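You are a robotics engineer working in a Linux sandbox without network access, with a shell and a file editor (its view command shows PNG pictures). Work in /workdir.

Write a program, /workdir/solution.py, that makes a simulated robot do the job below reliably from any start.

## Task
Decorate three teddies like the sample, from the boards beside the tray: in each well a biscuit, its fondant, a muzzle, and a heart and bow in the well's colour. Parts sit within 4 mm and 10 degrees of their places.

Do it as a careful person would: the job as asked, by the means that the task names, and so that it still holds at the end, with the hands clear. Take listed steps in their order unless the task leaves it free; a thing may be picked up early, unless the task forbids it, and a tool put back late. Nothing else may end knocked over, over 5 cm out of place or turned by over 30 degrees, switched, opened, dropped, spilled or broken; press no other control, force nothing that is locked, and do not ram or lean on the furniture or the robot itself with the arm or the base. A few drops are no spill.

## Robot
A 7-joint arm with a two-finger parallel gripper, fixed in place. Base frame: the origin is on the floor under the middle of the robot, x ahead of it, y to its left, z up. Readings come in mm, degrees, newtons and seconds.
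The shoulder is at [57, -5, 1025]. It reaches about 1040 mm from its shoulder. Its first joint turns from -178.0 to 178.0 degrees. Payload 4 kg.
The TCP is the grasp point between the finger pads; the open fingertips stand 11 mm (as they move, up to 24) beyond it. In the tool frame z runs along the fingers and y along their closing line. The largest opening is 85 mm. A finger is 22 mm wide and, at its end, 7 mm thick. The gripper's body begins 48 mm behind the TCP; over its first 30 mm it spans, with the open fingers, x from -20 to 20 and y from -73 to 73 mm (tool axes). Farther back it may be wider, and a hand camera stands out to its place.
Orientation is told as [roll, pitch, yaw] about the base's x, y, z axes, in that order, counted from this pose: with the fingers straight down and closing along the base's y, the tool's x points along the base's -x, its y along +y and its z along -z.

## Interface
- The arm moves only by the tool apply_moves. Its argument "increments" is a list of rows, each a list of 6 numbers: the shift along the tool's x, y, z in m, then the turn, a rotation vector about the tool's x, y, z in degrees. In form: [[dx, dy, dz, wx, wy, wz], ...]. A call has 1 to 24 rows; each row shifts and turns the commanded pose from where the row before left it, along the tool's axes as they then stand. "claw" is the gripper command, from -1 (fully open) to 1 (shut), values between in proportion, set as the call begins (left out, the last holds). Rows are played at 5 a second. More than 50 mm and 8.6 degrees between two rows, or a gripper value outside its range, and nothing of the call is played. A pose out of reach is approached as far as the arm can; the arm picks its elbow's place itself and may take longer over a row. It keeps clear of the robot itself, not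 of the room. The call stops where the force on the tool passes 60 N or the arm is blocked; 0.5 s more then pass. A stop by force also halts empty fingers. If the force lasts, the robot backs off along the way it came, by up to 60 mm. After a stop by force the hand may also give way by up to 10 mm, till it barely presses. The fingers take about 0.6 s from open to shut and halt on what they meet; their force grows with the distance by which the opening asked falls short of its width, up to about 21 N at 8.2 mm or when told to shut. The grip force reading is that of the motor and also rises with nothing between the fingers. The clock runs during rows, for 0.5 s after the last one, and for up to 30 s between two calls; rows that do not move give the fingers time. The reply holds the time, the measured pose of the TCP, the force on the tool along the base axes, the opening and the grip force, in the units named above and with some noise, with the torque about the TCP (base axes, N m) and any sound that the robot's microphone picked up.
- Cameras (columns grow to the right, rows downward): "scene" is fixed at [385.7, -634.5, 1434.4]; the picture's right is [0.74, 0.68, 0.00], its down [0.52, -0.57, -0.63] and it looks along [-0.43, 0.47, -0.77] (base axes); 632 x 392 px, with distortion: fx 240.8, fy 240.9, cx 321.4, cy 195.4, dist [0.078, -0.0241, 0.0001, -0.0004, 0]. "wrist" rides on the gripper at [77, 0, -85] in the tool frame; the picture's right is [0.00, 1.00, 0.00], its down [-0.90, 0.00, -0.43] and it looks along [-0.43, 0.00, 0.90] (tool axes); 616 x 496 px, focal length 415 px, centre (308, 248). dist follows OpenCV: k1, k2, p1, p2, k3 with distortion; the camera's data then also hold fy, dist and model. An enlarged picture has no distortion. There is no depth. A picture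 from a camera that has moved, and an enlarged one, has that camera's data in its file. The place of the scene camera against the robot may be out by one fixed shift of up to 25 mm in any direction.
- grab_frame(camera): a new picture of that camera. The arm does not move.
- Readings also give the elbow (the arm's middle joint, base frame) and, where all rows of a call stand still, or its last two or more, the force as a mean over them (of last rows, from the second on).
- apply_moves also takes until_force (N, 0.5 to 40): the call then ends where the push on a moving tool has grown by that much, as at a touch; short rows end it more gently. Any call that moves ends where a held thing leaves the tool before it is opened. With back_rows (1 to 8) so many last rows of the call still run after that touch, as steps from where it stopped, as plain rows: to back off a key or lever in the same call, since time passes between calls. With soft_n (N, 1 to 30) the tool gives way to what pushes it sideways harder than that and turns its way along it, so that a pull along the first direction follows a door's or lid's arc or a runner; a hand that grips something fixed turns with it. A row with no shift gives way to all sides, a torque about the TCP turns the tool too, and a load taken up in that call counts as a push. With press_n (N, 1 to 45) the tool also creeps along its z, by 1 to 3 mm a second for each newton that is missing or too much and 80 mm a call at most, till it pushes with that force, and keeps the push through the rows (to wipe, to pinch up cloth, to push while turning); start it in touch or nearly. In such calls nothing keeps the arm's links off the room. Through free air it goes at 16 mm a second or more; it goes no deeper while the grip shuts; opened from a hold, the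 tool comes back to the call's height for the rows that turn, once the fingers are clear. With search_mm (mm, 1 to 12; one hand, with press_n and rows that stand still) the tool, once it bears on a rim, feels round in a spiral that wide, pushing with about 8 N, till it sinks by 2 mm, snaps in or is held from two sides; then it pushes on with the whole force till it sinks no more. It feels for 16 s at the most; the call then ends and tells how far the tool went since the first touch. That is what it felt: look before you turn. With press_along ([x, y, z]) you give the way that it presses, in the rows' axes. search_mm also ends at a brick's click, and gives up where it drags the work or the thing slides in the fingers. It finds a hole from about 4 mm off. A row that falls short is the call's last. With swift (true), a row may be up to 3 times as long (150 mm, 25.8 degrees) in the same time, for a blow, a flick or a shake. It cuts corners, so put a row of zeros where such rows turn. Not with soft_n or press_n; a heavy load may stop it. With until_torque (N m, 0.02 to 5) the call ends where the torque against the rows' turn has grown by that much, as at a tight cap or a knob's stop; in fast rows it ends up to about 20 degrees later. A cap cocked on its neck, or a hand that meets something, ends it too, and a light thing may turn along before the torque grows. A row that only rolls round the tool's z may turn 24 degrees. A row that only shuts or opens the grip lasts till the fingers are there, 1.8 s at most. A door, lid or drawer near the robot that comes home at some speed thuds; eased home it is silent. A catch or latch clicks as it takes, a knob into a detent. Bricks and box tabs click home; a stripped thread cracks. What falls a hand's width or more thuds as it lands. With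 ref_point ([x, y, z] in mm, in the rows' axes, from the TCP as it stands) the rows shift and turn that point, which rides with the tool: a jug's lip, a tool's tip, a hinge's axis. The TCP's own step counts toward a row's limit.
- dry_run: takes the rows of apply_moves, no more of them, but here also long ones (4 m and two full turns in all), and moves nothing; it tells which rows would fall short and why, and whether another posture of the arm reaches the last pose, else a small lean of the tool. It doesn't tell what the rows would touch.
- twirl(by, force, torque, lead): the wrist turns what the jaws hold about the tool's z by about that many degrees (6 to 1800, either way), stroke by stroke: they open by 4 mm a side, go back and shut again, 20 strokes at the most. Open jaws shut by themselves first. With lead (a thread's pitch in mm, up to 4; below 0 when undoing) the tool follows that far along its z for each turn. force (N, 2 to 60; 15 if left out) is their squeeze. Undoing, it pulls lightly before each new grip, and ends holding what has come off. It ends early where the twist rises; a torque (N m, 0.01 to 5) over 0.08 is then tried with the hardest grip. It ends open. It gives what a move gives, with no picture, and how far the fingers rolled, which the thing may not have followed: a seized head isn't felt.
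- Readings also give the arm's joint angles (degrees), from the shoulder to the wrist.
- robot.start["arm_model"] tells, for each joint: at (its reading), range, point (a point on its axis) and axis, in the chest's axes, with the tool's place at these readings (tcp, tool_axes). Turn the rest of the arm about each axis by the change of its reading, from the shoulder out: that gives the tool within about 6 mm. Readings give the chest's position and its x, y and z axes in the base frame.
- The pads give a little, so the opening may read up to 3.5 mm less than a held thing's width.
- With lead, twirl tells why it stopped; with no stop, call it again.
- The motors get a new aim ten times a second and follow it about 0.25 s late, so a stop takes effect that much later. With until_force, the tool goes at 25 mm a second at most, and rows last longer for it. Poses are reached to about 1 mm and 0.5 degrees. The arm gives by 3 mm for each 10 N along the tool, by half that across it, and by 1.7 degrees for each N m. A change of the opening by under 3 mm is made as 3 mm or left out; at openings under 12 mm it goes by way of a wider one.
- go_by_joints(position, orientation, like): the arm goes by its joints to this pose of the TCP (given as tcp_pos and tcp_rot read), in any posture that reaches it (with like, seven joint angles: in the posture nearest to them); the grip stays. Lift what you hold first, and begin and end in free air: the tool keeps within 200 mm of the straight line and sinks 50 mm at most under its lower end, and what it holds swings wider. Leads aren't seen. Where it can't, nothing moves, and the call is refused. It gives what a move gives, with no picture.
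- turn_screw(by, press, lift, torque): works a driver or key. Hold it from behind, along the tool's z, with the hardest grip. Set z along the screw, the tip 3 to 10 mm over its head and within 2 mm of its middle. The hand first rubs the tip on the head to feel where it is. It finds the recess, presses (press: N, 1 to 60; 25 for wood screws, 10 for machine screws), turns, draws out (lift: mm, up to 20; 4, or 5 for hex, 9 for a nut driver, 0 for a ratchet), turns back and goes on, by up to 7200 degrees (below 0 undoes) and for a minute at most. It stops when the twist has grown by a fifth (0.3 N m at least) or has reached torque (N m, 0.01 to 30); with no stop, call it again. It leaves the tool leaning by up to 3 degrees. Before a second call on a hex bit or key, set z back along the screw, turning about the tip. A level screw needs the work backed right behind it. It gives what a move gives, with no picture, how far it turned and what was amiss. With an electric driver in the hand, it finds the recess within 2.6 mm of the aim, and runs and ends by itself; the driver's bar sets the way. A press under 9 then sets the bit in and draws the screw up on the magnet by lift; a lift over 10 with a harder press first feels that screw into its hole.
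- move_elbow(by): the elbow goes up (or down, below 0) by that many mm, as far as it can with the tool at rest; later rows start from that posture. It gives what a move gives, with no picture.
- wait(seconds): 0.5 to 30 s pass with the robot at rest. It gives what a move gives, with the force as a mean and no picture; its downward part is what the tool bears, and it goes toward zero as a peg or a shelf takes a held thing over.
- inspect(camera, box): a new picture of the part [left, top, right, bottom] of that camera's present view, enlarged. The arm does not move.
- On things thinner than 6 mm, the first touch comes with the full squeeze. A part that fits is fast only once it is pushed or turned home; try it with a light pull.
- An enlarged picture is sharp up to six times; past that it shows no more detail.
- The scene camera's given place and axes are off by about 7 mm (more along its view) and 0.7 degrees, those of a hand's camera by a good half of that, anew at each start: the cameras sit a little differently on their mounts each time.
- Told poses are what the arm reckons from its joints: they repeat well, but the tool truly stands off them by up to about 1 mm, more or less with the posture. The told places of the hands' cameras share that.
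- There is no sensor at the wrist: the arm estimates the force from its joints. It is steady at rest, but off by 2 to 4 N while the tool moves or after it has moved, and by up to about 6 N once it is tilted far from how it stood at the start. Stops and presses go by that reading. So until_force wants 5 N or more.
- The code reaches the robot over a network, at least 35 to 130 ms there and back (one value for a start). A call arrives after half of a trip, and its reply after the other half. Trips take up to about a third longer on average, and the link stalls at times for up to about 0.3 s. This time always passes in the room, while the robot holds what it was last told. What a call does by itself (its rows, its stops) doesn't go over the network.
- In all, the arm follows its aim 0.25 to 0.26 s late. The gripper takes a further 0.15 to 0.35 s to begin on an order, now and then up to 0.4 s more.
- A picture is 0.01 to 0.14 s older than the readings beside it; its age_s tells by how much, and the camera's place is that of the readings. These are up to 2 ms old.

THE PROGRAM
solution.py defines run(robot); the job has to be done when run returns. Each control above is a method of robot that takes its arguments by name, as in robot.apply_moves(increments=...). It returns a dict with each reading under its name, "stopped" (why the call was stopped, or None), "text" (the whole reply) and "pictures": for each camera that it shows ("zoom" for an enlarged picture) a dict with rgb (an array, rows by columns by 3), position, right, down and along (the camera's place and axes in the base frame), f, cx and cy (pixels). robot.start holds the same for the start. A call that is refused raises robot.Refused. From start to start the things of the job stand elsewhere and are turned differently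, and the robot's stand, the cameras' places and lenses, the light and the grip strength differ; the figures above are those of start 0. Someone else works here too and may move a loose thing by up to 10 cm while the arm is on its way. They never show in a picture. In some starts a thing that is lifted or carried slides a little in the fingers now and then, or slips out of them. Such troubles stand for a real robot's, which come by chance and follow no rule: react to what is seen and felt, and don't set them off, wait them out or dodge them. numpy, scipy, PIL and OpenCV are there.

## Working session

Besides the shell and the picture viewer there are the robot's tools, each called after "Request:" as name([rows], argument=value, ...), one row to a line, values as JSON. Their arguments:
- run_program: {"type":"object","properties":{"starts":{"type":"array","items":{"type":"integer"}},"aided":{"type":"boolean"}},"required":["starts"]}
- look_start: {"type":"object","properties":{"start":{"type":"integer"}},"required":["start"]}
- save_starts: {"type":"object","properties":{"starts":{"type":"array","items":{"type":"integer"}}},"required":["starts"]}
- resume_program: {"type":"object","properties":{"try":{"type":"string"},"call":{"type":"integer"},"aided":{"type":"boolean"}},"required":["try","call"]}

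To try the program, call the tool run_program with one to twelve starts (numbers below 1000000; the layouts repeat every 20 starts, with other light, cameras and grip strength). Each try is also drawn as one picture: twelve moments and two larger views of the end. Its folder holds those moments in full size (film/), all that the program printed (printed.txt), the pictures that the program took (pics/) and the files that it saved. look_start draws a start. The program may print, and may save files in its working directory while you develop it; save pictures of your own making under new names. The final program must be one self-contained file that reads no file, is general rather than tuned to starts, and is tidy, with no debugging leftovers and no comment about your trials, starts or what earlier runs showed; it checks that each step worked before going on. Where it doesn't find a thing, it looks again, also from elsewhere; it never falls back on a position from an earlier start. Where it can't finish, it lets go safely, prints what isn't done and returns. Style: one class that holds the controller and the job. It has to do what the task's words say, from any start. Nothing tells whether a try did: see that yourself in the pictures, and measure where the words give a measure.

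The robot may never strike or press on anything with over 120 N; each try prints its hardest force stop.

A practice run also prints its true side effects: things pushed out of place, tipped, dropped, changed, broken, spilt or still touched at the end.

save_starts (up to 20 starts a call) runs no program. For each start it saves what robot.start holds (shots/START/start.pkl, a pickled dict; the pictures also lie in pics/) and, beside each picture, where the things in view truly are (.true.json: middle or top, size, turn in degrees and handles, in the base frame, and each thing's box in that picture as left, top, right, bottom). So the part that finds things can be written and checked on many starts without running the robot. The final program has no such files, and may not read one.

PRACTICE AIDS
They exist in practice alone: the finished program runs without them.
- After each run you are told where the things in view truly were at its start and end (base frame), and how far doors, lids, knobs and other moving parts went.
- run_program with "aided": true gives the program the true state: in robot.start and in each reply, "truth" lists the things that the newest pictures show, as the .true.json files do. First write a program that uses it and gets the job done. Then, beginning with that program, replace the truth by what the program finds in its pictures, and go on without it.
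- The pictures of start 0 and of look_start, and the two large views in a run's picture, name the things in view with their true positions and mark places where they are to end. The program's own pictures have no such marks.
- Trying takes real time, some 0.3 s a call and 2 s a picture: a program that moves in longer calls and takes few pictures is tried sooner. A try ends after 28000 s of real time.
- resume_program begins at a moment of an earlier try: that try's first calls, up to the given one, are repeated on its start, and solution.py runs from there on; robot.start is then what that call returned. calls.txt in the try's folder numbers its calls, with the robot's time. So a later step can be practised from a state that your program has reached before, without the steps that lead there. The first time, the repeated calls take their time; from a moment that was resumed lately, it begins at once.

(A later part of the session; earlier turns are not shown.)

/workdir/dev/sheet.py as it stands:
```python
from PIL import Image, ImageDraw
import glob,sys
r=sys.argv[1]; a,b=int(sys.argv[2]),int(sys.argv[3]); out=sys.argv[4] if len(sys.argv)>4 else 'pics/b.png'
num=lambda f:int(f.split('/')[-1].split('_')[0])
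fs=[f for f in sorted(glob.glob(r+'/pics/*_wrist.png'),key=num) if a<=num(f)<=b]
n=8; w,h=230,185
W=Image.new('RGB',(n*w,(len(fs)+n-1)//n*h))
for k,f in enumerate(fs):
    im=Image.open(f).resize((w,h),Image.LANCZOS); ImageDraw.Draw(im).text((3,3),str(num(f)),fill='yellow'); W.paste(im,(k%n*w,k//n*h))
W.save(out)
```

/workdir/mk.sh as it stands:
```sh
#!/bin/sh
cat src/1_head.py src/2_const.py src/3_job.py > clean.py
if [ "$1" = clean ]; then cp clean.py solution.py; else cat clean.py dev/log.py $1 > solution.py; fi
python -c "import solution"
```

```bash
cd /workdir && awk '/FILL . muzzle/{f=1} f' runs/050_start322/log.txt | cut -c1-150; grep '!!' runs/050_start322/log.txt | cut -c1-130; sed -n 195,225p runs/049_start322/calls.txt | tr '\n' ';'
```

```text
 300 c195 p50 FILL 2 muzzle
 305 c200 p52   locate muzzle (273.5 427.5 761.5 y0.0 t0.0) m 1.00 dots 2
 305 c200 p52   heading -39.3 True 7.00
 305 c200 p52  measure muzzle None (273.5 427.6 761.8 y-39.3 t0.0) true(275 428 z762-767 y-39 t0)  
 305 c200 p52   choose 0 tilt 0 overlap 5.7 twist -13
 312 c204 p52   grip ask 9.1 w 13.3 F 11.1 overlap 5.6
 318 c207 p53   held muzzle [-0.9  0.4 -0.8  0. ] (522.0 247.3 775.6 y-54.6 t0.1) true(523 247 z776-781 y-54 t1) w 13.3
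 327 c216 p55   locate muzzle (522.0 245.9 764.7 y0.0 t0.0) m 0.96 dots 2
 327 c216 p55   heading -54.8 False 9.00
 327 c216 p55   nose 0.0 -> -54.8 true(523 246 z764-769 y-54 t0)
 327 c216 p55  measure muzzle 2 (521.9 245.8 763.8 y-54.8 t0.0) true(523 246 z764-769 y-54 t0) [-0.4 -0.7 -0.1] 
 327 c216 p55 FILL 1 muzzle
 332 c221 p57   locate muzzle (238.7 456.2 762.0 y0.0 t0.0) m 1.00 dots 2
 332 c221 p57   heading -39.3 True 7.00
 332 c221 p57  measure muzzle None (238.7 456.2 761.8 y-39.3 t0.0) true(240 456 z762-767 y-39 t0)  
 332 c221 p57   choose 0 tilt 0 overlap 5.7 twist -18
 340 c225 p57   grip ask 9.1 w 13.3 F 10.7 overlap 5.7
 346 c228 p58   held muzzle [-0.3  0.2 -0.4 -0. ] (473.1 316.9 776.0 y-55.3 t0.2) true(474 316 z777-782 y-55 t0) w 13.3
 357 c239 p60   locate muzzle (472.2 315.9 765.3 y0.0 t0.0) m 1.00 dots 2
 357 c239 p60   heading -54.8 False 9.00
 357 c239 p60   nose 0.0 -> -54.8 true(473 315 z764-769 y-55 t0)
 357 c239 p60  measure muzzle 1 (472.0 315.6 763.8 y-54.8 t0.0) true(473 315 z764-769 y-55 t0) [-0.5 -1.3  0.6] 
 357 c239 p60 FILL 0 muzzle
 361 c244 p62   locate muzzle (204.2 484.7 762.5 y0.0 t0.0) m 1.00 dots 2
 361 c244 p62   heading -39.2 True 7.00
 361 c244 p62  measure muzzle None (204.1 484.6 761.8 y-39.2 t0.0) true(205 485 z762-767 y-39 t0)  
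 361 c244 p62   choose 0 tilt 0 overlap 5.7 twist -23
 369 c248 p62   grip ask 9.1 w 13.3 F 11.2 overlap 5.7
 375 c251 p63   held muzzle [-0.5 -0.   0.  -0. ] (423.5 386.4 777.0 y-54.9 t0.3) true(424 386 z777-782 y-55 t0) w 13.3
 384 c260 p65   locate muzzle (422.9 386.3 764.5 y0.0 t0.0) m 0.98 dots 2
 384 c260 p65   heading -54.8 False 9.00
 384 c260 p65   nose 0.0 -> -54.8 true(424 386 z764-769 y-55 t0)
 384 c260 p65  measure muzzle 0 (422.7 386.1 763.8 y-54.8 t0.0) true(424 386 z764-769 y-55 t0) [-0.5 -0.2  0.3] 
 122 c67 p21 !! stop SLIP [270.5, 565.9, 798.5] 38.1
 127 c70 p21 !!  pick failed biscuit true(268 562 z762-768 y-39 t0)
 172 c103 p29 !! stop SLIP [207.1, 618.4, 799.5] 38.1
 176 c106 p29 !!  pick failed biscuit true(203 616 z762-768 y-39 t0)
195 317.2 s apply_moves;196 322.4 s apply_moves;197 322.6 s grab_frame;198 323.9 s apply_moves;199 325.4 s apply_moves;200 326.3 s apply_moves;201 328.1 s apply_moves;202 329.6 s apply_moves;203 331.0 s apply_moves;204 331.2 s grab_frame;205 331.4 s inspect;206 332.9 s apply_moves;207 333.0 s grab_frame;208 336.1 s apply_moves;209 336.2 s grab_frame;210 336.4 s inspect;211 337.9 s apply_moves;212 338.0 s grab_frame;213 340.2 s apply_moves;214 341.6 s apply_moves;215 343.3 s apply_moves;216 344.1 s apply_moves;217 345.0 s apply_moves;218 346.8 s apply_moves;219 348.2 s apply_moves;220 353.1 s apply_moves;221 353.2 s grab_frame;222 354.6 s apply_moves;223 356.0 s apply_moves;224 357.9 s apply_moves;225 359.3 s apply_moves;
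```

```bash
cd /workdir && sed -n 186,212p runs/049_start322/calls.txt | tr '\n' ';'; echo; grep inspect runs/049_start322/calls.txt | head -3; cat > solution.py <<'EOF'
def run(robot):
    r = robot.start
    print(r['tcp_pos'], r['tcp_rot'], r['width'])
    g = robot.grab_frame(camera='wrist')
    h = robot.grab_frame(camera='scene')
    for t in g.get('truth', []) + h.get('truth', []):
        if 'muzzle' in t['name']:
            print(t['centre'], t['yaw'], t['tilt'])
EOF
```

```text
186 305.6 s grab_frame;187 305.8 s inspect;188 307.3 s apply_moves;189 307.4 s grab_frame;190 309.6 s apply_moves;191 311.0 s apply_moves;192 312.6 s apply_moves;193 313.7 s apply_moves;194 315.7 s apply_moves;195 317.2 s apply_moves;196 322.4 s apply_moves;197 322.6 s grab_frame;198 323.9 s apply_moves;199 325.4 s apply_moves;200 326.3 s apply_moves;201 328.1 s apply_moves;202 329.6 s apply_moves;203 331.0 s apply_moves;204 331.2 s grab_frame;205 331.4 s inspect;206 332.9 s apply_moves;207 333.0 s grab_frame;208 336.1 s apply_moves;209 336.2 s grab_frame;210 336.4 s inspect;211 337.9 s apply_moves;212 338.0 s grab_frame;
187 305.8 s inspect
205 331.4 s inspect
210 336.4 s inspect
```

Request:
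resume_program(try="runs/049_start322", call=195, aided=true)

```text
start 322: the program ran to its end; ended at 318 s after 2 calls; force stops 0; side effects: td muzzle2 is still touched; picture: runs/051_start322/film.png
truly, at the start (base frame, mm): teddy tray middle [465.0, 310.0, 754.0], turned -55.0 degrees; bare teddy biscuit middle [203.0, 612.0, 765.0], turned -39.0 degrees; fondant teddy cover middle [654.0, 192.0, 764.0], turned -47.0 degrees; sugar muzzle middle [205.0, 485.0, 764.0], turned -39.0 degrees; tummy heart middle [692.0, 33.0, 764.0], turned -47.0 degrees; sugar bow middle [588.0, 99.0, 765.0], turned -47.0 degrees; bare teddy biscuit middle [266.0, 560.0, 765.0], turned -39.0 degrees; fondant teddy cover middle [711.0, 133.0, 764.0], turned -47.0 degrees; sugar muzzle middle [240.0, 456.0, 764.0], turned -39.0 degrees; tummy heart middle [582.0, 149.0, 764.0], turned -47.0 degrees; sugar bow middle [643.0, 41.0, 765.0], turned -47.0 degrees; bare teddy biscuit middle [330.0, 508.0, 765.0], turned -39.0 degrees; fondant teddy cover middle [767.0, 73.0, 764.0], turned -47.0 degrees; sugar muzzle middle [275.0, 428.0, 764.0], turned -39.0 degrees; tummy heart middle [637.0, 91.0, 764.0], turned -47.0 degrees; sugar bow middle [698.0, -17.0, 764.0], turned -47.0 degrees
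truly, at the end (base frame, mm): teddy tray middle [511.0, 355.0, 754.0], turned -55.0 degrees; bare teddy biscuit middle [465.0, 428.0, 758.0], turned -55.0 degrees; fondant teddy cover middle [465.0, 429.0, 763.0], turned -55.0 degrees; sugar muzzle middle [205.0, 485.0, 764.0], turned -39.0 degrees; tummy heart middle [692.0, 33.0, 764.0], turned -47.0 degrees; sugar bow middle [588.0, 99.0, 765.0], turned -47.0 degrees; bare teddy biscuit middle [514.0, 357.0, 758.0], turned -55.0 degrees; fondant teddy cover middle [514.0, 357.0, 763.0], turned -55.0 degrees; sugar muzzle middle [240.0, 456.0, 764.0], turned -39.0 degrees; tummy heart middle [582.0, 149.0, 764.0], turned -47.0 degrees; sugar bow middle [643.0, 41.0, 765.0], turned -47.0 degrees; bare teddy biscuit middle [562.0, 286.0, 758.0], turned -56.0 degrees; fondant teddy cover middle [562.0, 286.0, 763.0], turned -54.0 degrees; sugar muzzle middle [275.0, 428.0, 779.0], turned -39.0 degrees; tummy heart middle [637.0, 91.0, 764.0], turned -47.0 degrees; sugar bow middle [698.0, -17.0, 764.0], turned -47.0 degrees
[274.1, 427.3, 800.0] [0.0, 0.0, -129.1] 13.3
[205.0, 485.0, 764.0] -39.0 0
[240.0, 456.0, 764.0] -39.0 0
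[275.0, 428.0, 779.0] -39.0 0
[205.0, 485.0, 764.0] -39.0 0
[240.0, 456.0, 764.0] -39.0 0
[275.0, 428.0, 779.0] -39.0 0
```

Request:
resume_program(try="runs/049_start322", call=197, aided=true)

```text
start 322: the program ran to its end; ended at 323 s after 2 calls; force stops 0; side effects: td muzzle2 is still touched; picture: runs/052_start322/film.png
truly, at the start (base frame, mm): teddy tray middle [465.0, 310.0, 754.0], turned -55.0 degrees; bare teddy biscuit middle [203.0, 612.0, 765.0], turned -39.0 degrees; fondant teddy cover middle [654.0, 192.0, 764.0], turned -47.0 degrees; sugar muzzle middle [205.0, 485.0, 764.0], turned -39.0 degrees; tummy heart middle [692.0, 33.0, 764.0], turned -47.0 degrees; sugar bow middle [588.0, 99.0, 765.0], turned -47.0 degrees; bare teddy biscuit middle [266.0, 560.0, 765.0], turned -39.0 degrees; fondant teddy cover middle [711.0, 133.0, 764.0], turned -47.0 degrees; sugar muzzle middle [240.0, 456.0, 764.0], turned -39.0 degrees; tummy heart middle [582.0, 149.0, 764.0], turned -47.0 degrees; sugar bow middle [643.0, 41.0, 765.0], turned -47.0 degrees; bare teddy biscuit middle [330.0, 508.0, 765.0], turned -39.0 degrees; fondant teddy cover middle [767.0, 73.0, 764.0], turned -47.0 degrees; sugar muzzle middle [275.0, 428.0, 764.0], turned -39.0 degrees; tummy heart middle [637.0, 91.0, 764.0], turned -47.0 degrees; sugar bow middle [698.0, -17.0, 764.0], turned -47.0 degrees
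truly, at the end (base frame, mm): teddy tray middle [511.0, 355.0, 754.0], turned -55.0 degrees; bare teddy biscuit middle [465.0, 428.0, 758.0], turned -55.0 degrees; fondant teddy cover middle [465.0, 429.0, 763.0], turned -55.0 degrees; tummy heart middle [692.0, 33.0, 764.0], turned -47.0 degrees; sugar bow middle [588.0, 99.0, 765.0], turned -47.0 degrees; bare teddy biscuit middle [514.0, 357.0, 758.0], turned -55.0 degrees; fondant teddy cover middle [514.0, 357.0, 763.0], turned -55.0 degrees; tummy heart middle [582.0, 149.0, 764.0], turned -47.0 degrees; sugar bow middle [643.0, 41.0, 765.0], turned -47.0 degrees; bare teddy biscuit middle [562.0, 286.0, 758.0], turned -56.0 degrees; fondant teddy cover middle [562.0, 286.0, 763.0], turned -54.0 degrees; sugar muzzle middle [569.0, 290.0, 779.0], turned -55.0 degrees; tummy heart middle [637.0, 91.0, 764.0], turned -47.0 degrees; sugar bow middle [698.0, -17.0, 764.0], turned -47.0 degrees; rolling pin middle [678.0, 381.0, 763.0], turned 170.0 degrees; drying board middle [673.0, 97.0, 756.0], turned -47.0 degrees
[567.9, 289.7, 799.7] [-0.1, 0.3, -144.7] 13.3
[569.0, 290.0, 779.0] -55.0 1
[569.0, 290.0, 779.0] -55.0 1
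```

```bash
cd /workdir && ./mk.sh clean
```

```text
(no output)
```

```bash
cd /workdir && cat > solution.py <<'EOF'
def run(robot):
    r = robot.start
    print(r['tcp_pos'], r['tcp_rot'], r['width'], r['gripper_force'], r['ft_force'], r.get('stopped'))
    g = robot.grab_frame(camera='wrist')
    for t in g.get('truth', []):
        if 'muzzle' in t['name']:
            print(t['centre'], t['yaw'], t['tilt'], t['foot_top_z'])
EOF
```

```text
(no output)
```

Request:
resume_program(try="runs/049_start322", call=200, aided=true)

```text
start 322: the program ran to its end; ended at 326 s after 1 calls; force stops 0; side effects: td muzzle2 is still touched; picture: runs/053_start322/film.png
truly, at the start (base frame, mm): teddy tray middle [465.0, 310.0, 754.0], turned -55.0 degrees; bare teddy biscuit middle [203.0, 612.0, 765.0], turned -39.0 degrees; fondant teddy cover middle [654.0, 192.0, 764.0], turned -47.0 degrees; sugar muzzle middle [205.0, 485.0, 764.0], turned -39.0 degrees; tummy heart middle [692.0, 33.0, 764.0], turned -47.0 degrees; sugar bow middle [588.0, 99.0, 765.0], turned -47.0 degrees; bare teddy biscuit middle [266.0, 560.0, 765.0], turned -39.0 degrees; fondant teddy cover middle [711.0, 133.0, 764.0], turned -47.0 degrees; sugar muzzle middle [240.0, 456.0, 764.0], turned -39.0 degrees; tummy heart middle [582.0, 149.0, 764.0], turned -47.0 degrees; sugar bow middle [643.0, 41.0, 765.0], turned -47.0 degrees; bare teddy biscuit middle [330.0, 508.0, 765.0], turned -39.0 degrees; fondant teddy cover middle [767.0, 73.0, 764.0], turned -47.0 degrees; sugar muzzle middle [275.0, 428.0, 764.0], turned -39.0 degrees; tummy heart middle [637.0, 91.0, 764.0], turned -47.0 degrees; sugar bow middle [698.0, -17.0, 764.0], turned -47.0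 degrees
truly, at the end (base frame, mm): teddy tray middle [511.0, 355.0, 754.0], turned -55.0 degrees; bare teddy biscuit middle [465.0, 428.0, 758.0], turned -55.0 degrees; fondant teddy cover middle [465.0, 429.0, 763.0], turned -55.0 degrees; tummy heart middle [692.0, 33.0, 764.0], turned -47.0 degrees; sugar bow middle [588.0, 99.0, 765.0], turned -47.0 degrees; bare teddy biscuit middle [514.0, 357.0, 758.0], turned -55.0 degrees; fondant teddy cover middle [514.0, 357.0, 763.0], turned -55.0 degrees; tummy heart middle [582.0, 149.0, 764.0], turned -47.0 degrees; sugar bow middle [643.0, 41.0, 765.0], turned -47.0 degrees; bare teddy biscuit middle [562.0, 286.0, 758.0], turned -56.0 degrees; fondant teddy cover middle [562.0, 286.0, 763.0], turned -54.0 degrees; sugar muzzle middle [568.0, 290.0, 768.0], turned -55.0 degrees; tummy heart middle [637.0, 91.0, 764.0], turned -47.0 degrees; sugar bow middle [698.0, -17.0, 764.0], turned -47.0 degrees; rolling pin middle [678.0, 381.0, 763.0], turned 170.0 degrees; drying board middle [673.0, 97.0, 756.0], turned -47.0 degrees
[567.1, 289.8, 788.8] [-0.1, 0.3, -144.7] 13.3 11.1 [1.2, -0.7, 1.2] None
[568.0, 290.0, 768.0] -55.0 1 [765.0, 771.0]
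```

Request:
resume_program(try="runs/049_start322", call=201, aided=true)

```text
start 322: the program ran to its end; ended at 328 s after 1 calls; force stops 0; side effects: none; picture: runs/054_start322/film.png
truly, at the start (base frame, mm): teddy tray middle [465.0, 310.0, 754.0], turned -55.0 degrees; bare teddy biscuit middle [203.0, 612.0, 765.0], turned -39.0 degrees; fondant teddy cover middle [654.0, 192.0, 764.0], turned -47.0 degrees; sugar muzzle middle [205.0, 485.0, 764.0], turned -39.0 degrees; tummy heart middle [692.0, 33.0, 764.0], turned -47.0 degrees; sugar bow middle [588.0, 99.0, 765.0], turned -47.0 degrees; bare teddy biscuit middle [266.0, 560.0, 765.0], turned -39.0 degrees; fondant teddy cover middle [711.0, 133.0, 764.0], turned -47.0 degrees; sugar muzzle middle [240.0, 456.0, 764.0], turned -39.0 degrees; tummy heart middle [582.0, 149.0, 764.0], turned -47.0 degrees; sugar bow middle [643.0, 41.0, 765.0], turned -47.0 degrees; bare teddy biscuit middle [330.0, 508.0, 765.0], turned -39.0 degrees; fondant teddy cover middle [767.0, 73.0, 764.0], turned -47.0 degrees; sugar muzzle middle [275.0, 428.0, 764.0], turned -39.0 degrees; tummy heart middle [637.0, 91.0, 764.0], turned -47.0 degrees; sugar bow middle [698.0, -17.0, 764.0], turned -47.0 degrees
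truly, at the end (base frame, mm): teddy tray middle [511.0, 355.0, 754.0], turned -55.0 degrees; bare teddy biscuit middle [465.0, 428.0, 758.0], turned -55.0 degrees; fondant teddy cover middle [465.0, 429.0, 763.0], turned -55.0 degrees; tummy heart middle [692.0, 33.0, 764.0], turned -47.0 degrees; sugar bow middle [588.0, 99.0, 765.0], turned -47.0 degrees; bare teddy biscuit middle [514.0, 357.0, 758.0], turned -55.0 degrees; fondant teddy cover middle [514.0, 357.0, 763.0], turned -55.0 degrees; tummy heart middle [582.0, 149.0, 764.0], turned -47.0 degrees; sugar bow middle [643.0, 41.0, 765.0], turned -47.0 degrees; bare teddy biscuit middle [562.0, 286.0, 758.0], turned -56.0 degrees; fondant teddy cover middle [562.0, 286.0, 763.0], turned -54.0 degrees; sugar muzzle middle [568.0, 290.0, 767.0], turned -55.0 degrees; tummy heart middle [637.0, 91.0, 764.0], turned -47.0 degrees; sugar bow middle [698.0, -17.0, 764.0], turned -47.0 degrees; rolling pin middle [678.0, 381.0, 763.0], turned 170.0 degrees; drying board middle [673.0, 97.0, 756.0], turned -47.0 degrees
[567.2, 289.7, 788.8] [-0.1, 0.3, -144.6] 22.4 0.0 [1.2, -0.8, 1.3] None
[568.0, 290.0, 767.0] -55.0 0 [764.0, 769.0]
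```

```bash
cd /workdir && ./mk.sh clean
```

```text
(no output)
```

```bash
cd /workdir && grep inspect runs/049_start322/calls.txt | tr '\n' ';'; cat > solution.py <<'EOF'
def run(robot):
    r = robot.start
    print(r['clock'], r['tcp_pos'], r['width'])
    for k in range(3):
        g = robot.grab_frame(camera='scene')
        print([(t['centre'], t['yaw']) for t in g.get('truth', []) if 'muzzle' in t['name']])
        robot.wait(seconds=30)
EOF
```

```text
187 305.8 s inspect;205 331.4 s inspect;210 336.4 s inspect;228 361.1 s inspect;233 366.0 s inspect;249 388.8 s inspect;254 394.4 s inspect;272 420.7 s inspect;277 425.6 s inspect;295 448.7 s inspect;300 453.3 s inspect;319 476.9 s inspect;324 481.0 s inspect;344 507.1 s inspect;349 512.5 s inspect;368 538.2 s inspect;373 543.3 s inspect;389 566.4 s inspect;
```

Request:
resume_program(try="runs/049_start322", call=255, aided=true)

```text
start 322: the program ran to its end; ended at 488 s after 6 calls; force stops 0; side effects: none; picture: runs/055_start322/film.png
truly, at the start (base frame, mm): teddy tray middle [465.0, 310.0, 754.0], turned -55.0 degrees; bare teddy biscuit middle [203.0, 612.0, 765.0], turned -39.0 degrees; fondant teddy cover middle [654.0, 192.0, 764.0], turned -47.0 degrees; sugar muzzle middle [205.0, 485.0, 764.0], turned -39.0 degrees; tummy heart middle [692.0, 33.0, 764.0], turned -47.0 degrees; sugar bow middle [588.0, 99.0, 765.0], turned -47.0 degrees; bare teddy biscuit middle [266.0, 560.0, 765.0], turned -39.0 degrees; fondant teddy cover middle [711.0, 133.0, 764.0], turned -47.0 degrees; sugar muzzle middle [240.0, 456.0, 764.0], turned -39.0 degrees; tummy heart middle [582.0, 149.0, 764.0], turned -47.0 degrees; sugar bow middle [643.0, 41.0, 765.0],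 turned -47.0 degrees; bare teddy biscuit middle [330.0, 508.0, 765.0], turned -39.0 degrees; fondant teddy cover middle [767.0, 73.0, 764.0], turned -47.0 degrees; sugar muzzle middle [275.0, 428.0, 764.0], turned -39.0 degrees; tummy heart middle [637.0, 91.0, 764.0], turned -47.0 degrees; sugar bow middle [698.0, -17.0, 764.0], turned -47.0 degrees
truly, at the end (base frame, mm): teddy tray middle [511.0, 355.0, 754.0], turned -55.0 degrees; bare teddy biscuit middle [465.0, 428.0, 758.0], turned -55.0 degrees; fondant teddy cover middle [465.0, 429.0, 763.0], turned -55.0 degrees; tummy heart middle [692.0, 33.0, 764.0], turned -47.0 degrees; sugar bow middle [588.0, 99.0, 765.0], turned -47.0 degrees; bare teddy biscuit middle [514.0, 357.0, 758.0], turned -55.0 degrees; fondant teddy cover middle [514.0, 357.0, 763.0], turned -55.0 degrees; tummy heart middle [582.0, 149.0, 764.0], turned -47.0 degrees; sugar bow middle [643.0, 41.0, 765.0], turned -47.0 degrees; bare teddy biscuit middle [562.0, 286.0, 758.0], turned -56.0 degrees; fondant teddy cover middle [562.0, 286.0, 763.0], turned -54.0 degrees; tummy heart middle [637.0, 91.0, 764.0], turned -47.0 degrees; sugar bow middle [698.0, -17.0, 764.0], turned -47.0 degrees; drying board middle [673.0, 97.0, 756.0], turned -47.0 degrees; kitchen scale tare button middle [857.0, 118.0, 769.0], slid to -0.0 (shut 0.0, open 2.0); kitchen scale middle [879.0, 217.0, 759.0], turned -45.0 degrees
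truly, parts that move: kitchen scale tare button slides from 0 (shut) to 2 (open) mm: -0 at the start, -0 to -0 on the way, -0 at the end
395.7 [692.7, 35.5, 815.7] 39.2
[([568.0, 290.0, 767.0], -55.0)]
[([568.0, 290.0, 767.0], -55.0)]
[([568.0, 290.0, 767.0], -55.0)]
```

```bash
cd /workdir && cat > solution.py <<'EOF'
def run(robot):
    r = robot.start
    print(r['clock'], r['tcp_pos'], r['width'])
    for c in ('scene', 'wrist'):
        g = robot.grab_frame(camera=c)
        print([(t['centre'], t['yaw']) for t in g.get('truth', []) if 'muzzle' in t['name']])
EOF
python dev/sheet.py runs/049_start322 335 460 pics/b322.png
```

```text
(no output)
```

Request:
resume_program(try="runs/049_start322", call=319, aided=true)

```text
start 322: the program ran to its end; ended at 477 s after 2 calls; force stops 0; side effects: none; picture: runs/056_start322/film.png
truly, at the start (base frame, mm): teddy tray middle [465.0, 310.0, 754.0], turned -55.0 degrees; bare teddy biscuit middle [203.0, 612.0, 765.0], turned -39.0 degrees; fondant teddy cover middle [654.0, 192.0, 764.0], turned -47.0 degrees; sugar muzzle middle [205.0, 485.0, 764.0], turned -39.0 degrees; tummy heart middle [692.0, 33.0, 764.0], turned -47.0 degrees; sugar bow middle [588.0, 99.0, 765.0], turned -47.0 degrees; bare teddy biscuit middle [266.0, 560.0, 765.0], turned -39.0 degrees; fondant teddy cover middle [711.0, 133.0, 764.0], turned -47.0 degrees; sugar muzzle middle [240.0, 456.0, 764.0], turned -39.0 degrees; tummy heart middle [582.0, 149.0, 764.0], turned -47.0 degrees; sugar bow middle [643.0, 41.0, 765.0], turned -47.0 degrees; bare teddy biscuit middle [330.0, 508.0, 765.0], turned -39.0 degrees; fondant teddy cover middle [767.0, 73.0, 764.0], turned -47.0 degrees; sugar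 muzzle middle [275.0, 428.0, 764.0], turned -39.0 degrees; tummy heart middle [637.0, 91.0, 764.0], turned -47.0 degrees; sugar bow middle [698.0, -17.0, 764.0], turned -47.0 degrees
truly, at the end (base frame, mm): teddy tray middle [511.0, 355.0, 754.0], turned -55.0 degrees; bare teddy biscuit middle [465.0, 428.0, 758.0], turned -55.0 degrees; fondant teddy cover middle [465.0, 429.0, 763.0], turned -55.0 degrees; sugar bow middle [588.0, 99.0, 764.0], turned -47.0 degrees; bare teddy biscuit middle [514.0, 357.0, 758.0], turned -55.0 degrees; fondant teddy cover middle [514.0, 357.0, 763.0], turned -55.0 degrees; sugar muzzle middle [519.0, 360.0, 767.0], turned -56.0 degrees; tummy heart middle [500.0, 348.0, 767.0], turned -57.0 degrees; sugar bow middle [643.0, 41.0, 764.0], turned -47.0 degrees; bare teddy biscuit middle [562.0, 286.0, 758.0], turned -56.0 degrees; fondant teddy cover middle [562.0, 286.0, 763.0], turned -54.0 degrees; sugar muzzle middle [568.0, 290.0, 767.0], turned -55.0 degrees; tummy heart middle [550.0, 277.0, 767.0], turned -57.0 degrees; sugar bow middle [698.0, -17.0, 764.0], turned -47.0 degrees; rolling pin middle [678.0, 381.0, 763.0], turned 170.0 degrees; drying board middle [673.0, 97.0, 756.0], turned -47.0 degrees
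truly, parts that move: kitchen scale tare button slides from 0 (shut) to 2 (open) mm: -0 at the start, -0 to -0 on the way, -0 at the end
477.0 [506.6, 246.3, 852.4] 39.2
[([568.0, 290.0, 767.0], -55.0)]
[([519.0, 360.0, 767.0], -56.0), ([568.0, 290.0, 767.0], -55.0)]
```

View /workdir/pics/b322.png

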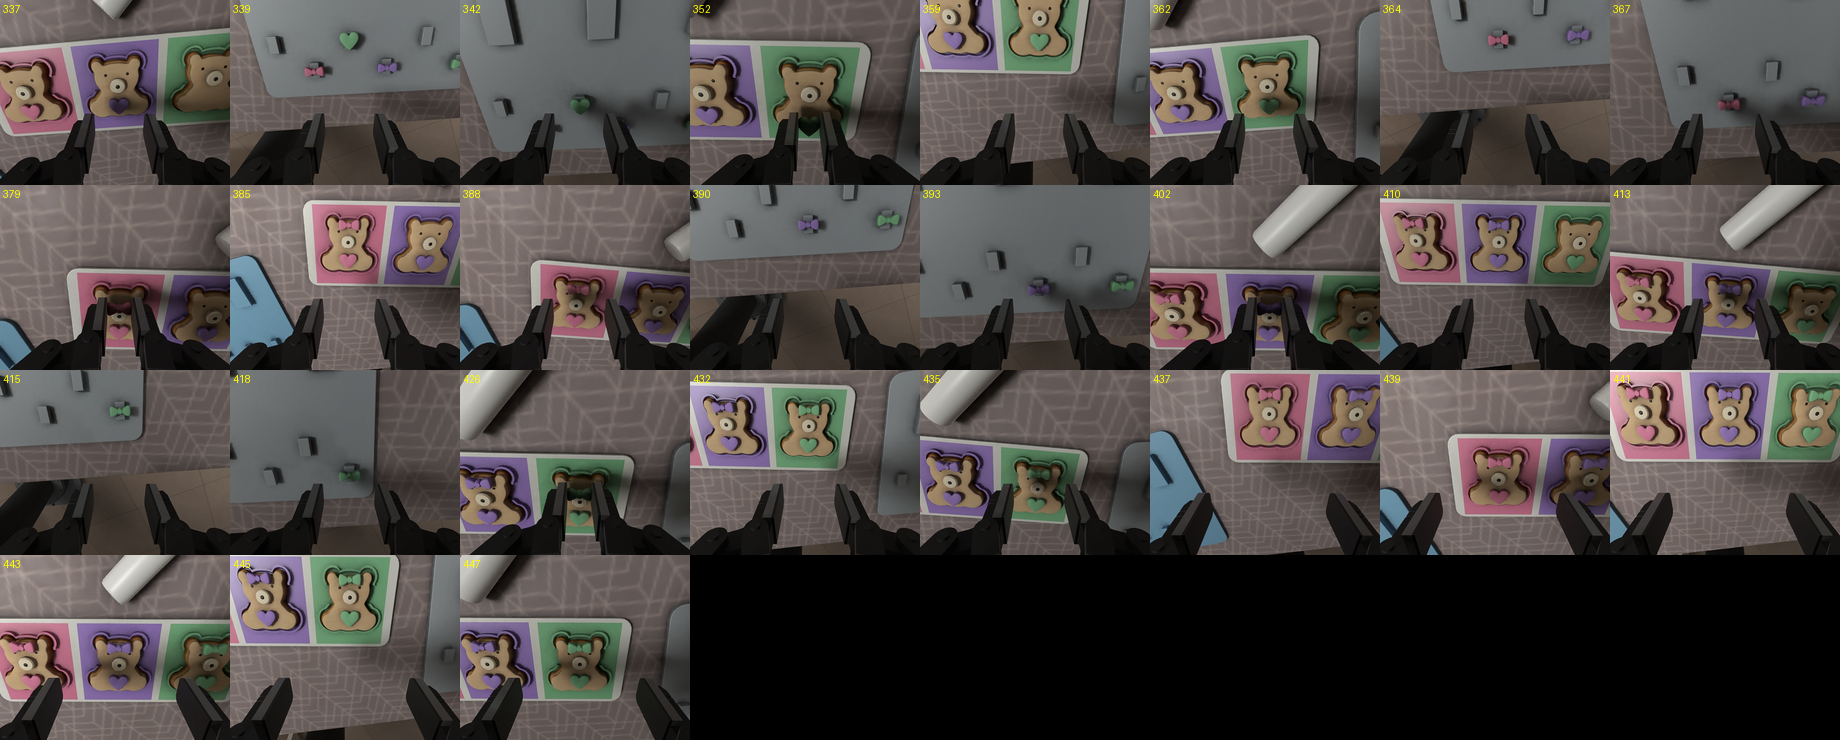

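```bash
cd /workdir && ./mk.sh clean && cmp solution.py good_049.py; wc -l solution.py; ls runs | tail -30; ls dev
```

```text
1281 solution.py
046_start315
046_start316
046_start317
046_start318
046_start319
047_start160
047_start163
047_start167
047_start174
048_start160
048_start163
048_start174
048_start317
049_start320
049_start321
049_start322
049_start323
049_start324
049_start325
049_start326
049_start327
049_start328
049_start329
050_start322
051_start322
052_start322
053_start322
054_start322
055_start322
056_start322
base.py
bridge.py
cal.pkl
cal2.pkl
calm.py
crop.py
dent.py
digest.py
drop.py
drop2.py
dropm.py
e1.txt
e2.txt
ed.py
endpics.py
ends.py
explore1.py
explore2.py
explore3.py
explore4.py
explore5.py
explore6.py
explore7.py
explore8.py
fh.py
fh2.py
fh3.py
fh4.py
fh5.py
geo.py
geo2.py
log.py
mont.py
muz.py
nasty.py
off.py
outl.pkl
sheet.py
show.py
t1.py
t10.py
t11.py
t12.py
t13.py
t2.py
t3.py
t4.py
t5.py
t6.py
t7.py
t8.py
t9.py
v1.py
v2.py
x1.py
x10.py
x19.npy
x2.py
x3.py
x4.py
x5.py
x6.py
x7.py
x8.py
x9.py
zm.py
```

```bash
cd /workdir && cat src/1_head.py src/2_const.py
```

```text
"""Decorates the three teddies in the tray like the sample.

The hand camera is calibrated on the tray, then every part is found by its outline and colour,
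measured from two sides, carried to its well, set down and checked.  Units: mm, degrees, newtons.
A pose is a 4 x 4 matrix.  A part's frame lies in the middle of its underside, with y towards
the teddy's head; the tray's frame lies on the floor of its wells.
"""
import itertools
from collections import Counter
from functools import partial
from types import SimpleNamespace

import cv2
import numpy as np
from scipy.optimize import least_squares
from scipy.spatial.transform import Rotation


def frame(at=(0, 0, 0), yaw=0.0, pitch=0.0, roll=0.0):
    pose = np.eye(4)
    pose[:3, :3] = Rotation.from_euler('xyz', [roll, pitch, yaw], degrees=True).as_matrix()
    pose[:3, 3] = at
    return pose


def nudge(change):
    """The pose for a shift and a rotation vector."""
    pose = frame(change[:3])
    pose[:3, :3] = Rotation.from_rotvec(change[3:], degrees=True).as_matrix()
    return pose


def change_between(first, second):
    """The shift and rotation vector that lead from one pose to another, in the first's axes."""
    step = np.linalg.inv(first) @ second
    return np.r_[step[:3, 3], Rotation.from_matrix(step[:3, :3]).as_rotvec(degrees=True)]


def apply(pose, points):
    return np.asarray(points, float) @ pose[:3, :3].T + pose[:3, 3]


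def raised(pose, by):
    return frame((0, 0, by)) @ pose


def wrap(angle, period=360.0):
    return (angle + period / 2) % period - period / 2


def yaw_of(pose):
    return np.degrees(np.arctan2(pose[1, 0], pose[0, 0]))


def tilt_of(pose):
    return np.degrees(np.arccos(np.clip(pose[2, 2], -1, 1)))


def gap(first, second):
    """The distance between two poses as seen from above."""
    return np.linalg.norm(first[:2, 3] - second[:2, 3])


def outline(half, spacing):
    """Evenly spaced points and outward normals of a mirrored shape, from its right half."""
    half = np.array(half, float)
    loop = np.vstack([half, half[-2::-1] * (-1, 1)])
    run = np.r_[0, np.cumsum(np.linalg.norm(np.diff(loop, axis=0), axis=1))]
    stations = np.linspace(0, run[-1], 2 * round(run[-1] / spacing / 2), endpoint=False)

    def at(s):
        return np.stack([np.interp(s % run[-1], run, loop[:, i]) for i in (0, 1)] + [0 * s], -1)

    normals = np.cross((0, 0, 1), at(stations + 0.7) - at(stations - 0.7))
    return at(stations), normals / np.linalg.norm(normals, axis=1, keepdims=True)


def sample(image, pixels):
    """Interpolated values of an image on a two-dimensional array of pixel positions."""
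    grid = (pixels - 0.5).astype(np.float32)
    return cv2.remap(image, grid, None, cv2.INTER_LINEAR, borderMode=cv2.BORDER_CONSTANT)


def altered(record, **changes):
    return SimpleNamespace(**{**vars(record), **changes})


# The tray: three coloured panels in a row, each with a teddy-shaped well.
WELLS = ('pink', 'purple', 'green')
PITCH = 86.0
PANEL = (78.0, 92.0)
WELL_OFFSET = 4.0
SLAB = (270.0, 100.0)
RIM_HEIGHT = 4.0
TABLE_HEIGHT = -5.0

# Each loose part lies on a peg of its board; the large pegs form a row behind the board's middle.
BOARD = (250.0, 190.0)
ROW_OFFSET = 52.0
PEG_HEIGHT = 7.0
LARGE_PEG = (22.0, 44.0)
SMALL_PEG = (9.0, 18.0)

# Colours as (log red/green, log blue/green), with the tray's white at zero.
COLOURS = {'pink': (0.53, 0.22), 'purple': (0.21, 0.44), 'green': (-0.35, -0.26),
           'yellow': (0.11, -0.75), 'golden': (0.25, -0.48), 'tan': (0.19, -0.24),
           'cream': (0.05, -0.10)}
SHADE_TINT = np.float32([0.06, -0.09, 0.0])

BISCUIT = [
    (0, 27.1), (3.7, 27), (6.6, 26.6), (9.3, 25.9), (10.7, 25.8), (12.6, 28.2), (13.9, 29.3),
    (15.4, 30), (16.4, 30.2), (18.6, 30), (20.4, 29), (21.5, 27.7), (22.4, 25.3), (22.5, 23.2),
    (22.2, 21.9), (20.7, 18.9), (20.7, 17.6), (21.2, 14.2), (21.2, 12.4), (20.9, 10.2),
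    (19.7, 6.2), (18.8, 4.2), (17, 1.1), (16.5, -0.1), (18.2, -2.9), (21.6, -7.3), (23.3, -8.9),
    (26.6, -10.4), (28.5, -12.3), (29.3, -13.9), (29.9, -16), (30, -18.3), (29.1, -22.1),
    (27.1, -25.3), (24.3, -27.9), (21.6, -29.3), (19.1, -29.9), (16.2, -30.1), (13.4, -29.8),
    (9.2, -28.8), (4.5, -29.9), (0, -30.2)]
FONDANT = [
    (0, 26.2), (4.9, 25.8), (9.5, 24.8), (11.1, 24.8), (12.1, 25.7), (13.5, 27.6), (14.4, 28.4),
    (15.8, 29), (16.8, 29.2), (18.5, 28.9), (19.7, 28.2), (20.5, 27.3), (21.4, 25.3),
    (21.6, 23.8), (21.2, 21.8), (19.7, 18.9), (20.2, 14.1), (20, 10.5), (18.7, 6.4), (17.4, 3.7),
    (16, 1.4), (15.6, -0.4), (16.4, -2.2), (21.2, -8.4), (22.6, -9.7), (25.9, -11.1),
    (27.9, -13.1), (29, -16.2), (29, -18.6), (28.4, -21.2), (27, -23.9), (24.7, -26.4),
    (21, -28.5), (18.4, -29.1), (16.3, -29.1), (14.3, -28.9), (10.6, -28), (9, -27.9),
    (4.8, -28.9), (0, -29.2)]
MUZZLE = [(7 * np.sin(a), 7 * np.cos(a)) for a in np.linspace(0, np.pi, 19)]
HEART = [
    (0, 5.5), (1.5, 7.2), (2.7, 8.1), (3.6, 8.5), (4.6, 8.6), (6.1, 8.5), (7.4, 7.9), (8.3, 7.2),
    (9.4, 5.2), (9.6, 4.1), (9.5, 2.3), (9.1, 1), (7.7, -1.4), (5.3, -4.3), (4.1, -5.5),
    (0.8, -8.4), (0, -8.7)]
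BOW = [
    (0, 3.2), (1.3, 2.9), (2.3, 2.3), (4.7, 3.9), (7, 4.9), (8.3, 5.2), (9.3, 5), (9.8, 4.6),
    (10.4, 3.2), (10.6, 1.6), (10.6, -1.6), (10.4, -3.2), (9.8, -4.6), (9.3, -5), (8.3, -5.2),
    (7, -4.9), (4.7, -3.9), (2.3, -2.3), (1.3, -2.9), (0, -3.2)]
EYES = [(-9.9, 16, 3.3), (9.9, 16, 3.3)]

# The fingers close in one go from a little wider than a part to under its width: by a fixed
# distance on hard parts, and by a share of the width on fondant, which gives.
CLEARANCE = 8.0
SQUEEZE = 4.8
SOFT_SQUEEZE = 0.142
FINGER_HALF_WIDTH = 11.0
TEDDY_GRIPS = [(0, -17.5), (90, 17), (90, -17), (52, 0), (-52, 0), (90, 0)]


def grip_across(points, soft, turn, offset):
    """A grip on an outline: its frame (x along the closing line), its contact points, the width
    between them, and the openings to ask for before and in the grip."""
    turned = apply(frame(yaw=-turn), points)
    strip = turned[abs(turned[:, 1] - offset) < FINGER_HALF_WIDTH]
    ends = strip[[strip[:, 0].argmin(), strip[:, 0].argmax()]]
    width = np.ptp(ends[:, 0])
    return SimpleNamespace(frame=frame(yaw=turn) @ frame((ends[:, 0].mean(), offset, 0)),
                           contacts=apply(frame(yaw=turn), ends), width=width,
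                           wide=width + CLEARANCE,
                           tight=width - (SOFT_SQUEEZE * width if soft else SQUEEZE))


def part_type(name, half, colour, level, height, walls, period, depth, grips, dots=(), soft=False):
    """A kind of part.  level: its underside's height in the well; walls: where its upright side
    begins and ends; period: the turn after which it looks the same; depth: how far the
    fingertips reach below it; grips: turns and offsets, the best first; dots: eyes or nose."""
    large = len(half) > 30
    points, normals = outline(half, 1.5 if large else 0.8)
    return SimpleNamespace(name=name, points=points, normals=normals, colour=colour, level=level,
                           height=height, walls=walls, period=period, depth=depth, dots=dots,
                           large=large, flat=True, radius=np.linalg.norm(points, axis=1).max(),
                           grips=[grip_across(points, soft, *grip) for grip in grips])


def shifted(*grips):
    return [(turn, offset + shift) for shift in (0, -6, 6) for turn, offset in grips]


PARTS = {part.name: part for part in (
    part_type('biscuit', BISCUIT, 'golden', 0, 6, (0.5, 5), 360, -1, [(0, 8)] + TEDDY_GRIPS),
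    part_type('fondant', FONDANT, 'tan', 6, 3, (0.3, 2.5), 360, 1.3, [(0, 7.5)] + TEDDY_GRIPS,
              EYES, soft=True),
    part_type('muzzle', MUZZLE, 'cream', 9, 5, (0.5, 3.5), 0, 0.7,
              shifted(*((turn, 0) for turn in (0, 30, -30, 60, -60, 90))), [(0, 0, 5)]),
    part_type('heart', HEART, None, 9, 4.5, (0.5, 3.5), 360, 1,
              shifted((0, 2), (90, 0), (40, 0), (-40, 0))),
    part_type('bow', BOW, None, 9, 4, (0.5, 3), 180, 1, shifted((0, 0), (90, 0))))}
DECORATIONS = [PARTS[name] for name in ('muzzle', 'heart', 'bow')]


def on_edge(part):
    """A decoration that stands on its edge: seen from above it is a narrow bar."""
    end = part.grips[0].width / 2
    half = [(0, 2.3), (end - 0.6, 2.3), (end, 1.7), (end, -1.7), (end - 0.6, -2.3), (0, -2.3)]
    bar = part_type(part.name, half, part.colour, part.level, 8.5, (4, 7.5), 180, -0.5,
                    shifted((0, 0)))
    return altered(bar, flat=False)


ON_EDGE = {part.name: on_edge(part) for part in DECORATIONS}

# Parts without eyes or nose show by their shading which side is up: the heart all over, the bow
# on its knot.
PATCHES = {'heart': PARTS['heart'].points * 0.88, 'bow': PARTS['muzzle'].points * (0.33, 0.36, 0)}

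# The hand: how far the fingertips stand beyond the TCP at each opening, and the camera's mount.
OPENINGS = (0.0, 12.3, 20.4, 30.3, 44.4, 55.2, 70.5, 85.2)
TIPS = (23.7, 24.0, 23.7, 23.3, 21.7, 19.8, 16.0, 10.7)
FULL_OPEN = 85.0
FINGER_THICKNESS = 7.0
CAMERA = (77.0, 0.0, -85.0)
CAMERA_LEAN = 25.5
FINGER = [(x, y, z) for x in (-12, 12) for y, z in ((-0.7, 1), (8.5, 1), (-0.7, -40), (16, -40))]
LINKAGE = [(x, y, z) for x in (-19, 19) for y, z in ((3, -42), (24, -42), (3, -75), (45, -75))]
STILL = [np.zeros(6)]
SLACK = np.array([0.6, 0.6, 0.6, 0.25, 0.25, 0.25])
DOWN = np.diag([-1.0, 1.0, -1.0, 1.0])

# Turning a decoration over: the lean at each grip, the lean at which it is let go onto its edge
# and then onto its base, and the spot of the fingers that holds it (along x, back from the tips).
TURN_GRIP_LEAN = 67.0
TURN_LEANS = (-16.0, 17.0)
TURN_CONTACT = (-8.9, 2.4)

SEATED = (2.7, 7.0)    # offset and turn within which a part that was just set down is left alone
ALLOWED = (3.5, 9.0)   # offset and turn beyond which a part is never accepted
ATTEMPTS = 12          # picks for one place before the others get their turn
ROUNDS = 3             # passes over all places, each with a closing inspection
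CARRY_HEIGHT = 21.0    # of a carried part over the floor of the wells
SCAN_HEIGHT = 290.0    # of the camera when it searches
LEAST_OVERLAP = 1.3    # how far the fingertips must reach down a part's sides
TIP_CLEARANCE = 0.4    # under the fingertips as they meet a part that lies on the ground
DRAG = 25.0            # how far a part that is hemmed in is drawn aside
MAP_REACH = 700        # from the tray's middle to the edges of the map of heights
ENOUGH_EDGES = 35      # points on the panels' edges that fix the tray's pose
ROUNDED = 0.035        # the spread of the log brightness that tells a top from an underside
OVAL = 0.988           # the ratio of width to length under which a nose is no longer round

# The axes that a fit may change: a part lying flat, the tray, the tray and the camera's mount.
FLAT = (0, 1, 5)
TRAY = (0, 1, 3)
MOUNT = TRAY + (4, 5, 6, 7, 8, 9)

# Where to look for loose parts, in the tray's frame.
OVER_BOARDS = ((300, -10), (300, -140), (-300, -160), (-300, -45))
STATIONS = OVER_BOARDS + ((0, -40), (-300, 60), (300, 90), (440, -50), (130, -150), (-130, -150),
                          (-440, -70), (0, 110))


def tip_length(opening):
    return float(np.interp(opening, OPENINGS, TIPS))


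def tool_pose(reply):
    roll, pitch, yaw = reply['tcp_rot']
    return frame(reply['tcp_pos'], yaw, pitch, roll) @ DOWN


def rectangle(size):
    return np.array([(-1, -1, 0), (1, -1, 0), (1, 1, 0), (-1, 1, 0)]) * (*size, 0) / 2


def footprints(width, opening):
    """Points under both fingertips, in the tool's frame, on their way between two openings."""
    x, y = np.meshgrid(np.linspace(-1, 1, 9) * FINGER_HALF_WIDTH,
                       np.linspace(width / 2, opening / 2 + FINGER_THICKNESS, 6))
    return np.dstack([np.r_[x, x], np.r_[y, -y], np.full((12, 9), tip_length(width))])


def grip_pose(pose, grip, turn, lean):
    """The tool's pose with the fingertips at a part's underside, leaning about the closing line."""
    tips = pose @ grip.frame @ frame(yaw=turn, pitch=lean)
    return tips @ DOWN @ frame((0, 0, -tip_length(grip.width)))


def overlap(part, pose, grip, tool):
    """How far the fingertips reach down the part's sides."""
    tops = apply(np.linalg.inv(tool) @ pose, grip.contacts + (0, 0, part.height))
    return tip_length(grip.width) - tops[:, 2].max()


def turned_like(part, pose, yaw):
    """Of the poses in which a symmetrical part looks the same, the one nearest to a yaw."""
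    off = wrap(yaw - yaw_of(pose))
    return pose @ frame(yaw=off - wrap(off, part.period) if part.period else off)


def likeness(colours, name):
    return np.exp(-(np.linalg.norm(colours[..., :2] - COLOURS[name], axis=-1) / 0.14) ** 4)


def panel_edges():
    """Points on the panels' edges in the tray's frame, their normals and their panel's hue."""
    points, normals, hues = [], [], []
    for well, colour in enumerate(WELLS):
        for normal in np.array([(1, 0, 0), (-1, 0, 0), (0, 1, 0), (0, -1, 0)], float):
            for run in np.linspace(-0.85, 0.85, 15):
                side = (normal + run * np.cross((0, 0, 1), normal)) * (*PANEL, 0) / 2
                points.append(side + ((well - 1) * PITCH, 0, 0))
                normals.append(normal)
                hues.append(np.divide(COLOURS[colour], np.linalg.norm(COLOURS[colour])))
    return np.array(points), np.array(normals), np.array(hues)


def edge_field(colours, clear, step):
    """The direction of the edges in a top view, as doubled angles of up to unit length."""
    smooth = cv2.GaussianBlur(colours * np.float32([1, 1, 0.4]), (0, 0), 1.2)
    dy, dx = np.gradient(smooth, step, axis=(0, 1))
    strength = (dx ** 2 + dy ** 2).sum(-1)
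    weight = cv2.erode(clear.astype(np.uint8), np.ones((5, 5))) / (strength + 6e-4)
    field = np.dstack([(dx ** 2 - dy ** 2).sum(-1), (2 * dx * dy).sum(-1)])
    return (field * weight[..., None]).astype(np.float32)


def stencils(part, yaw, step, half):
    """The turned part's body and the edge field of its outline, for matching in a top view."""
    def cells(points):
        return np.round(apply(frame(yaw=yaw), points)[:, :2] / step + half).astype(np.int32)

    body = np.zeros((2 * half + 1,) * 2, np.float32)
    cv2.fillPoly(body, [cells(part.points - part.normals)], 1)
    x, y, _ = apply(frame(yaw=yaw), part.normals).T
    rim = np.zeros(body.shape + (2,), np.float32)
    np.add.at(rim, tuple(cells(part.points).T[::-1]), np.c_[x ** 2 - y ** 2, 2 * x * y] / len(x))
    return body / body.sum(), rim
```

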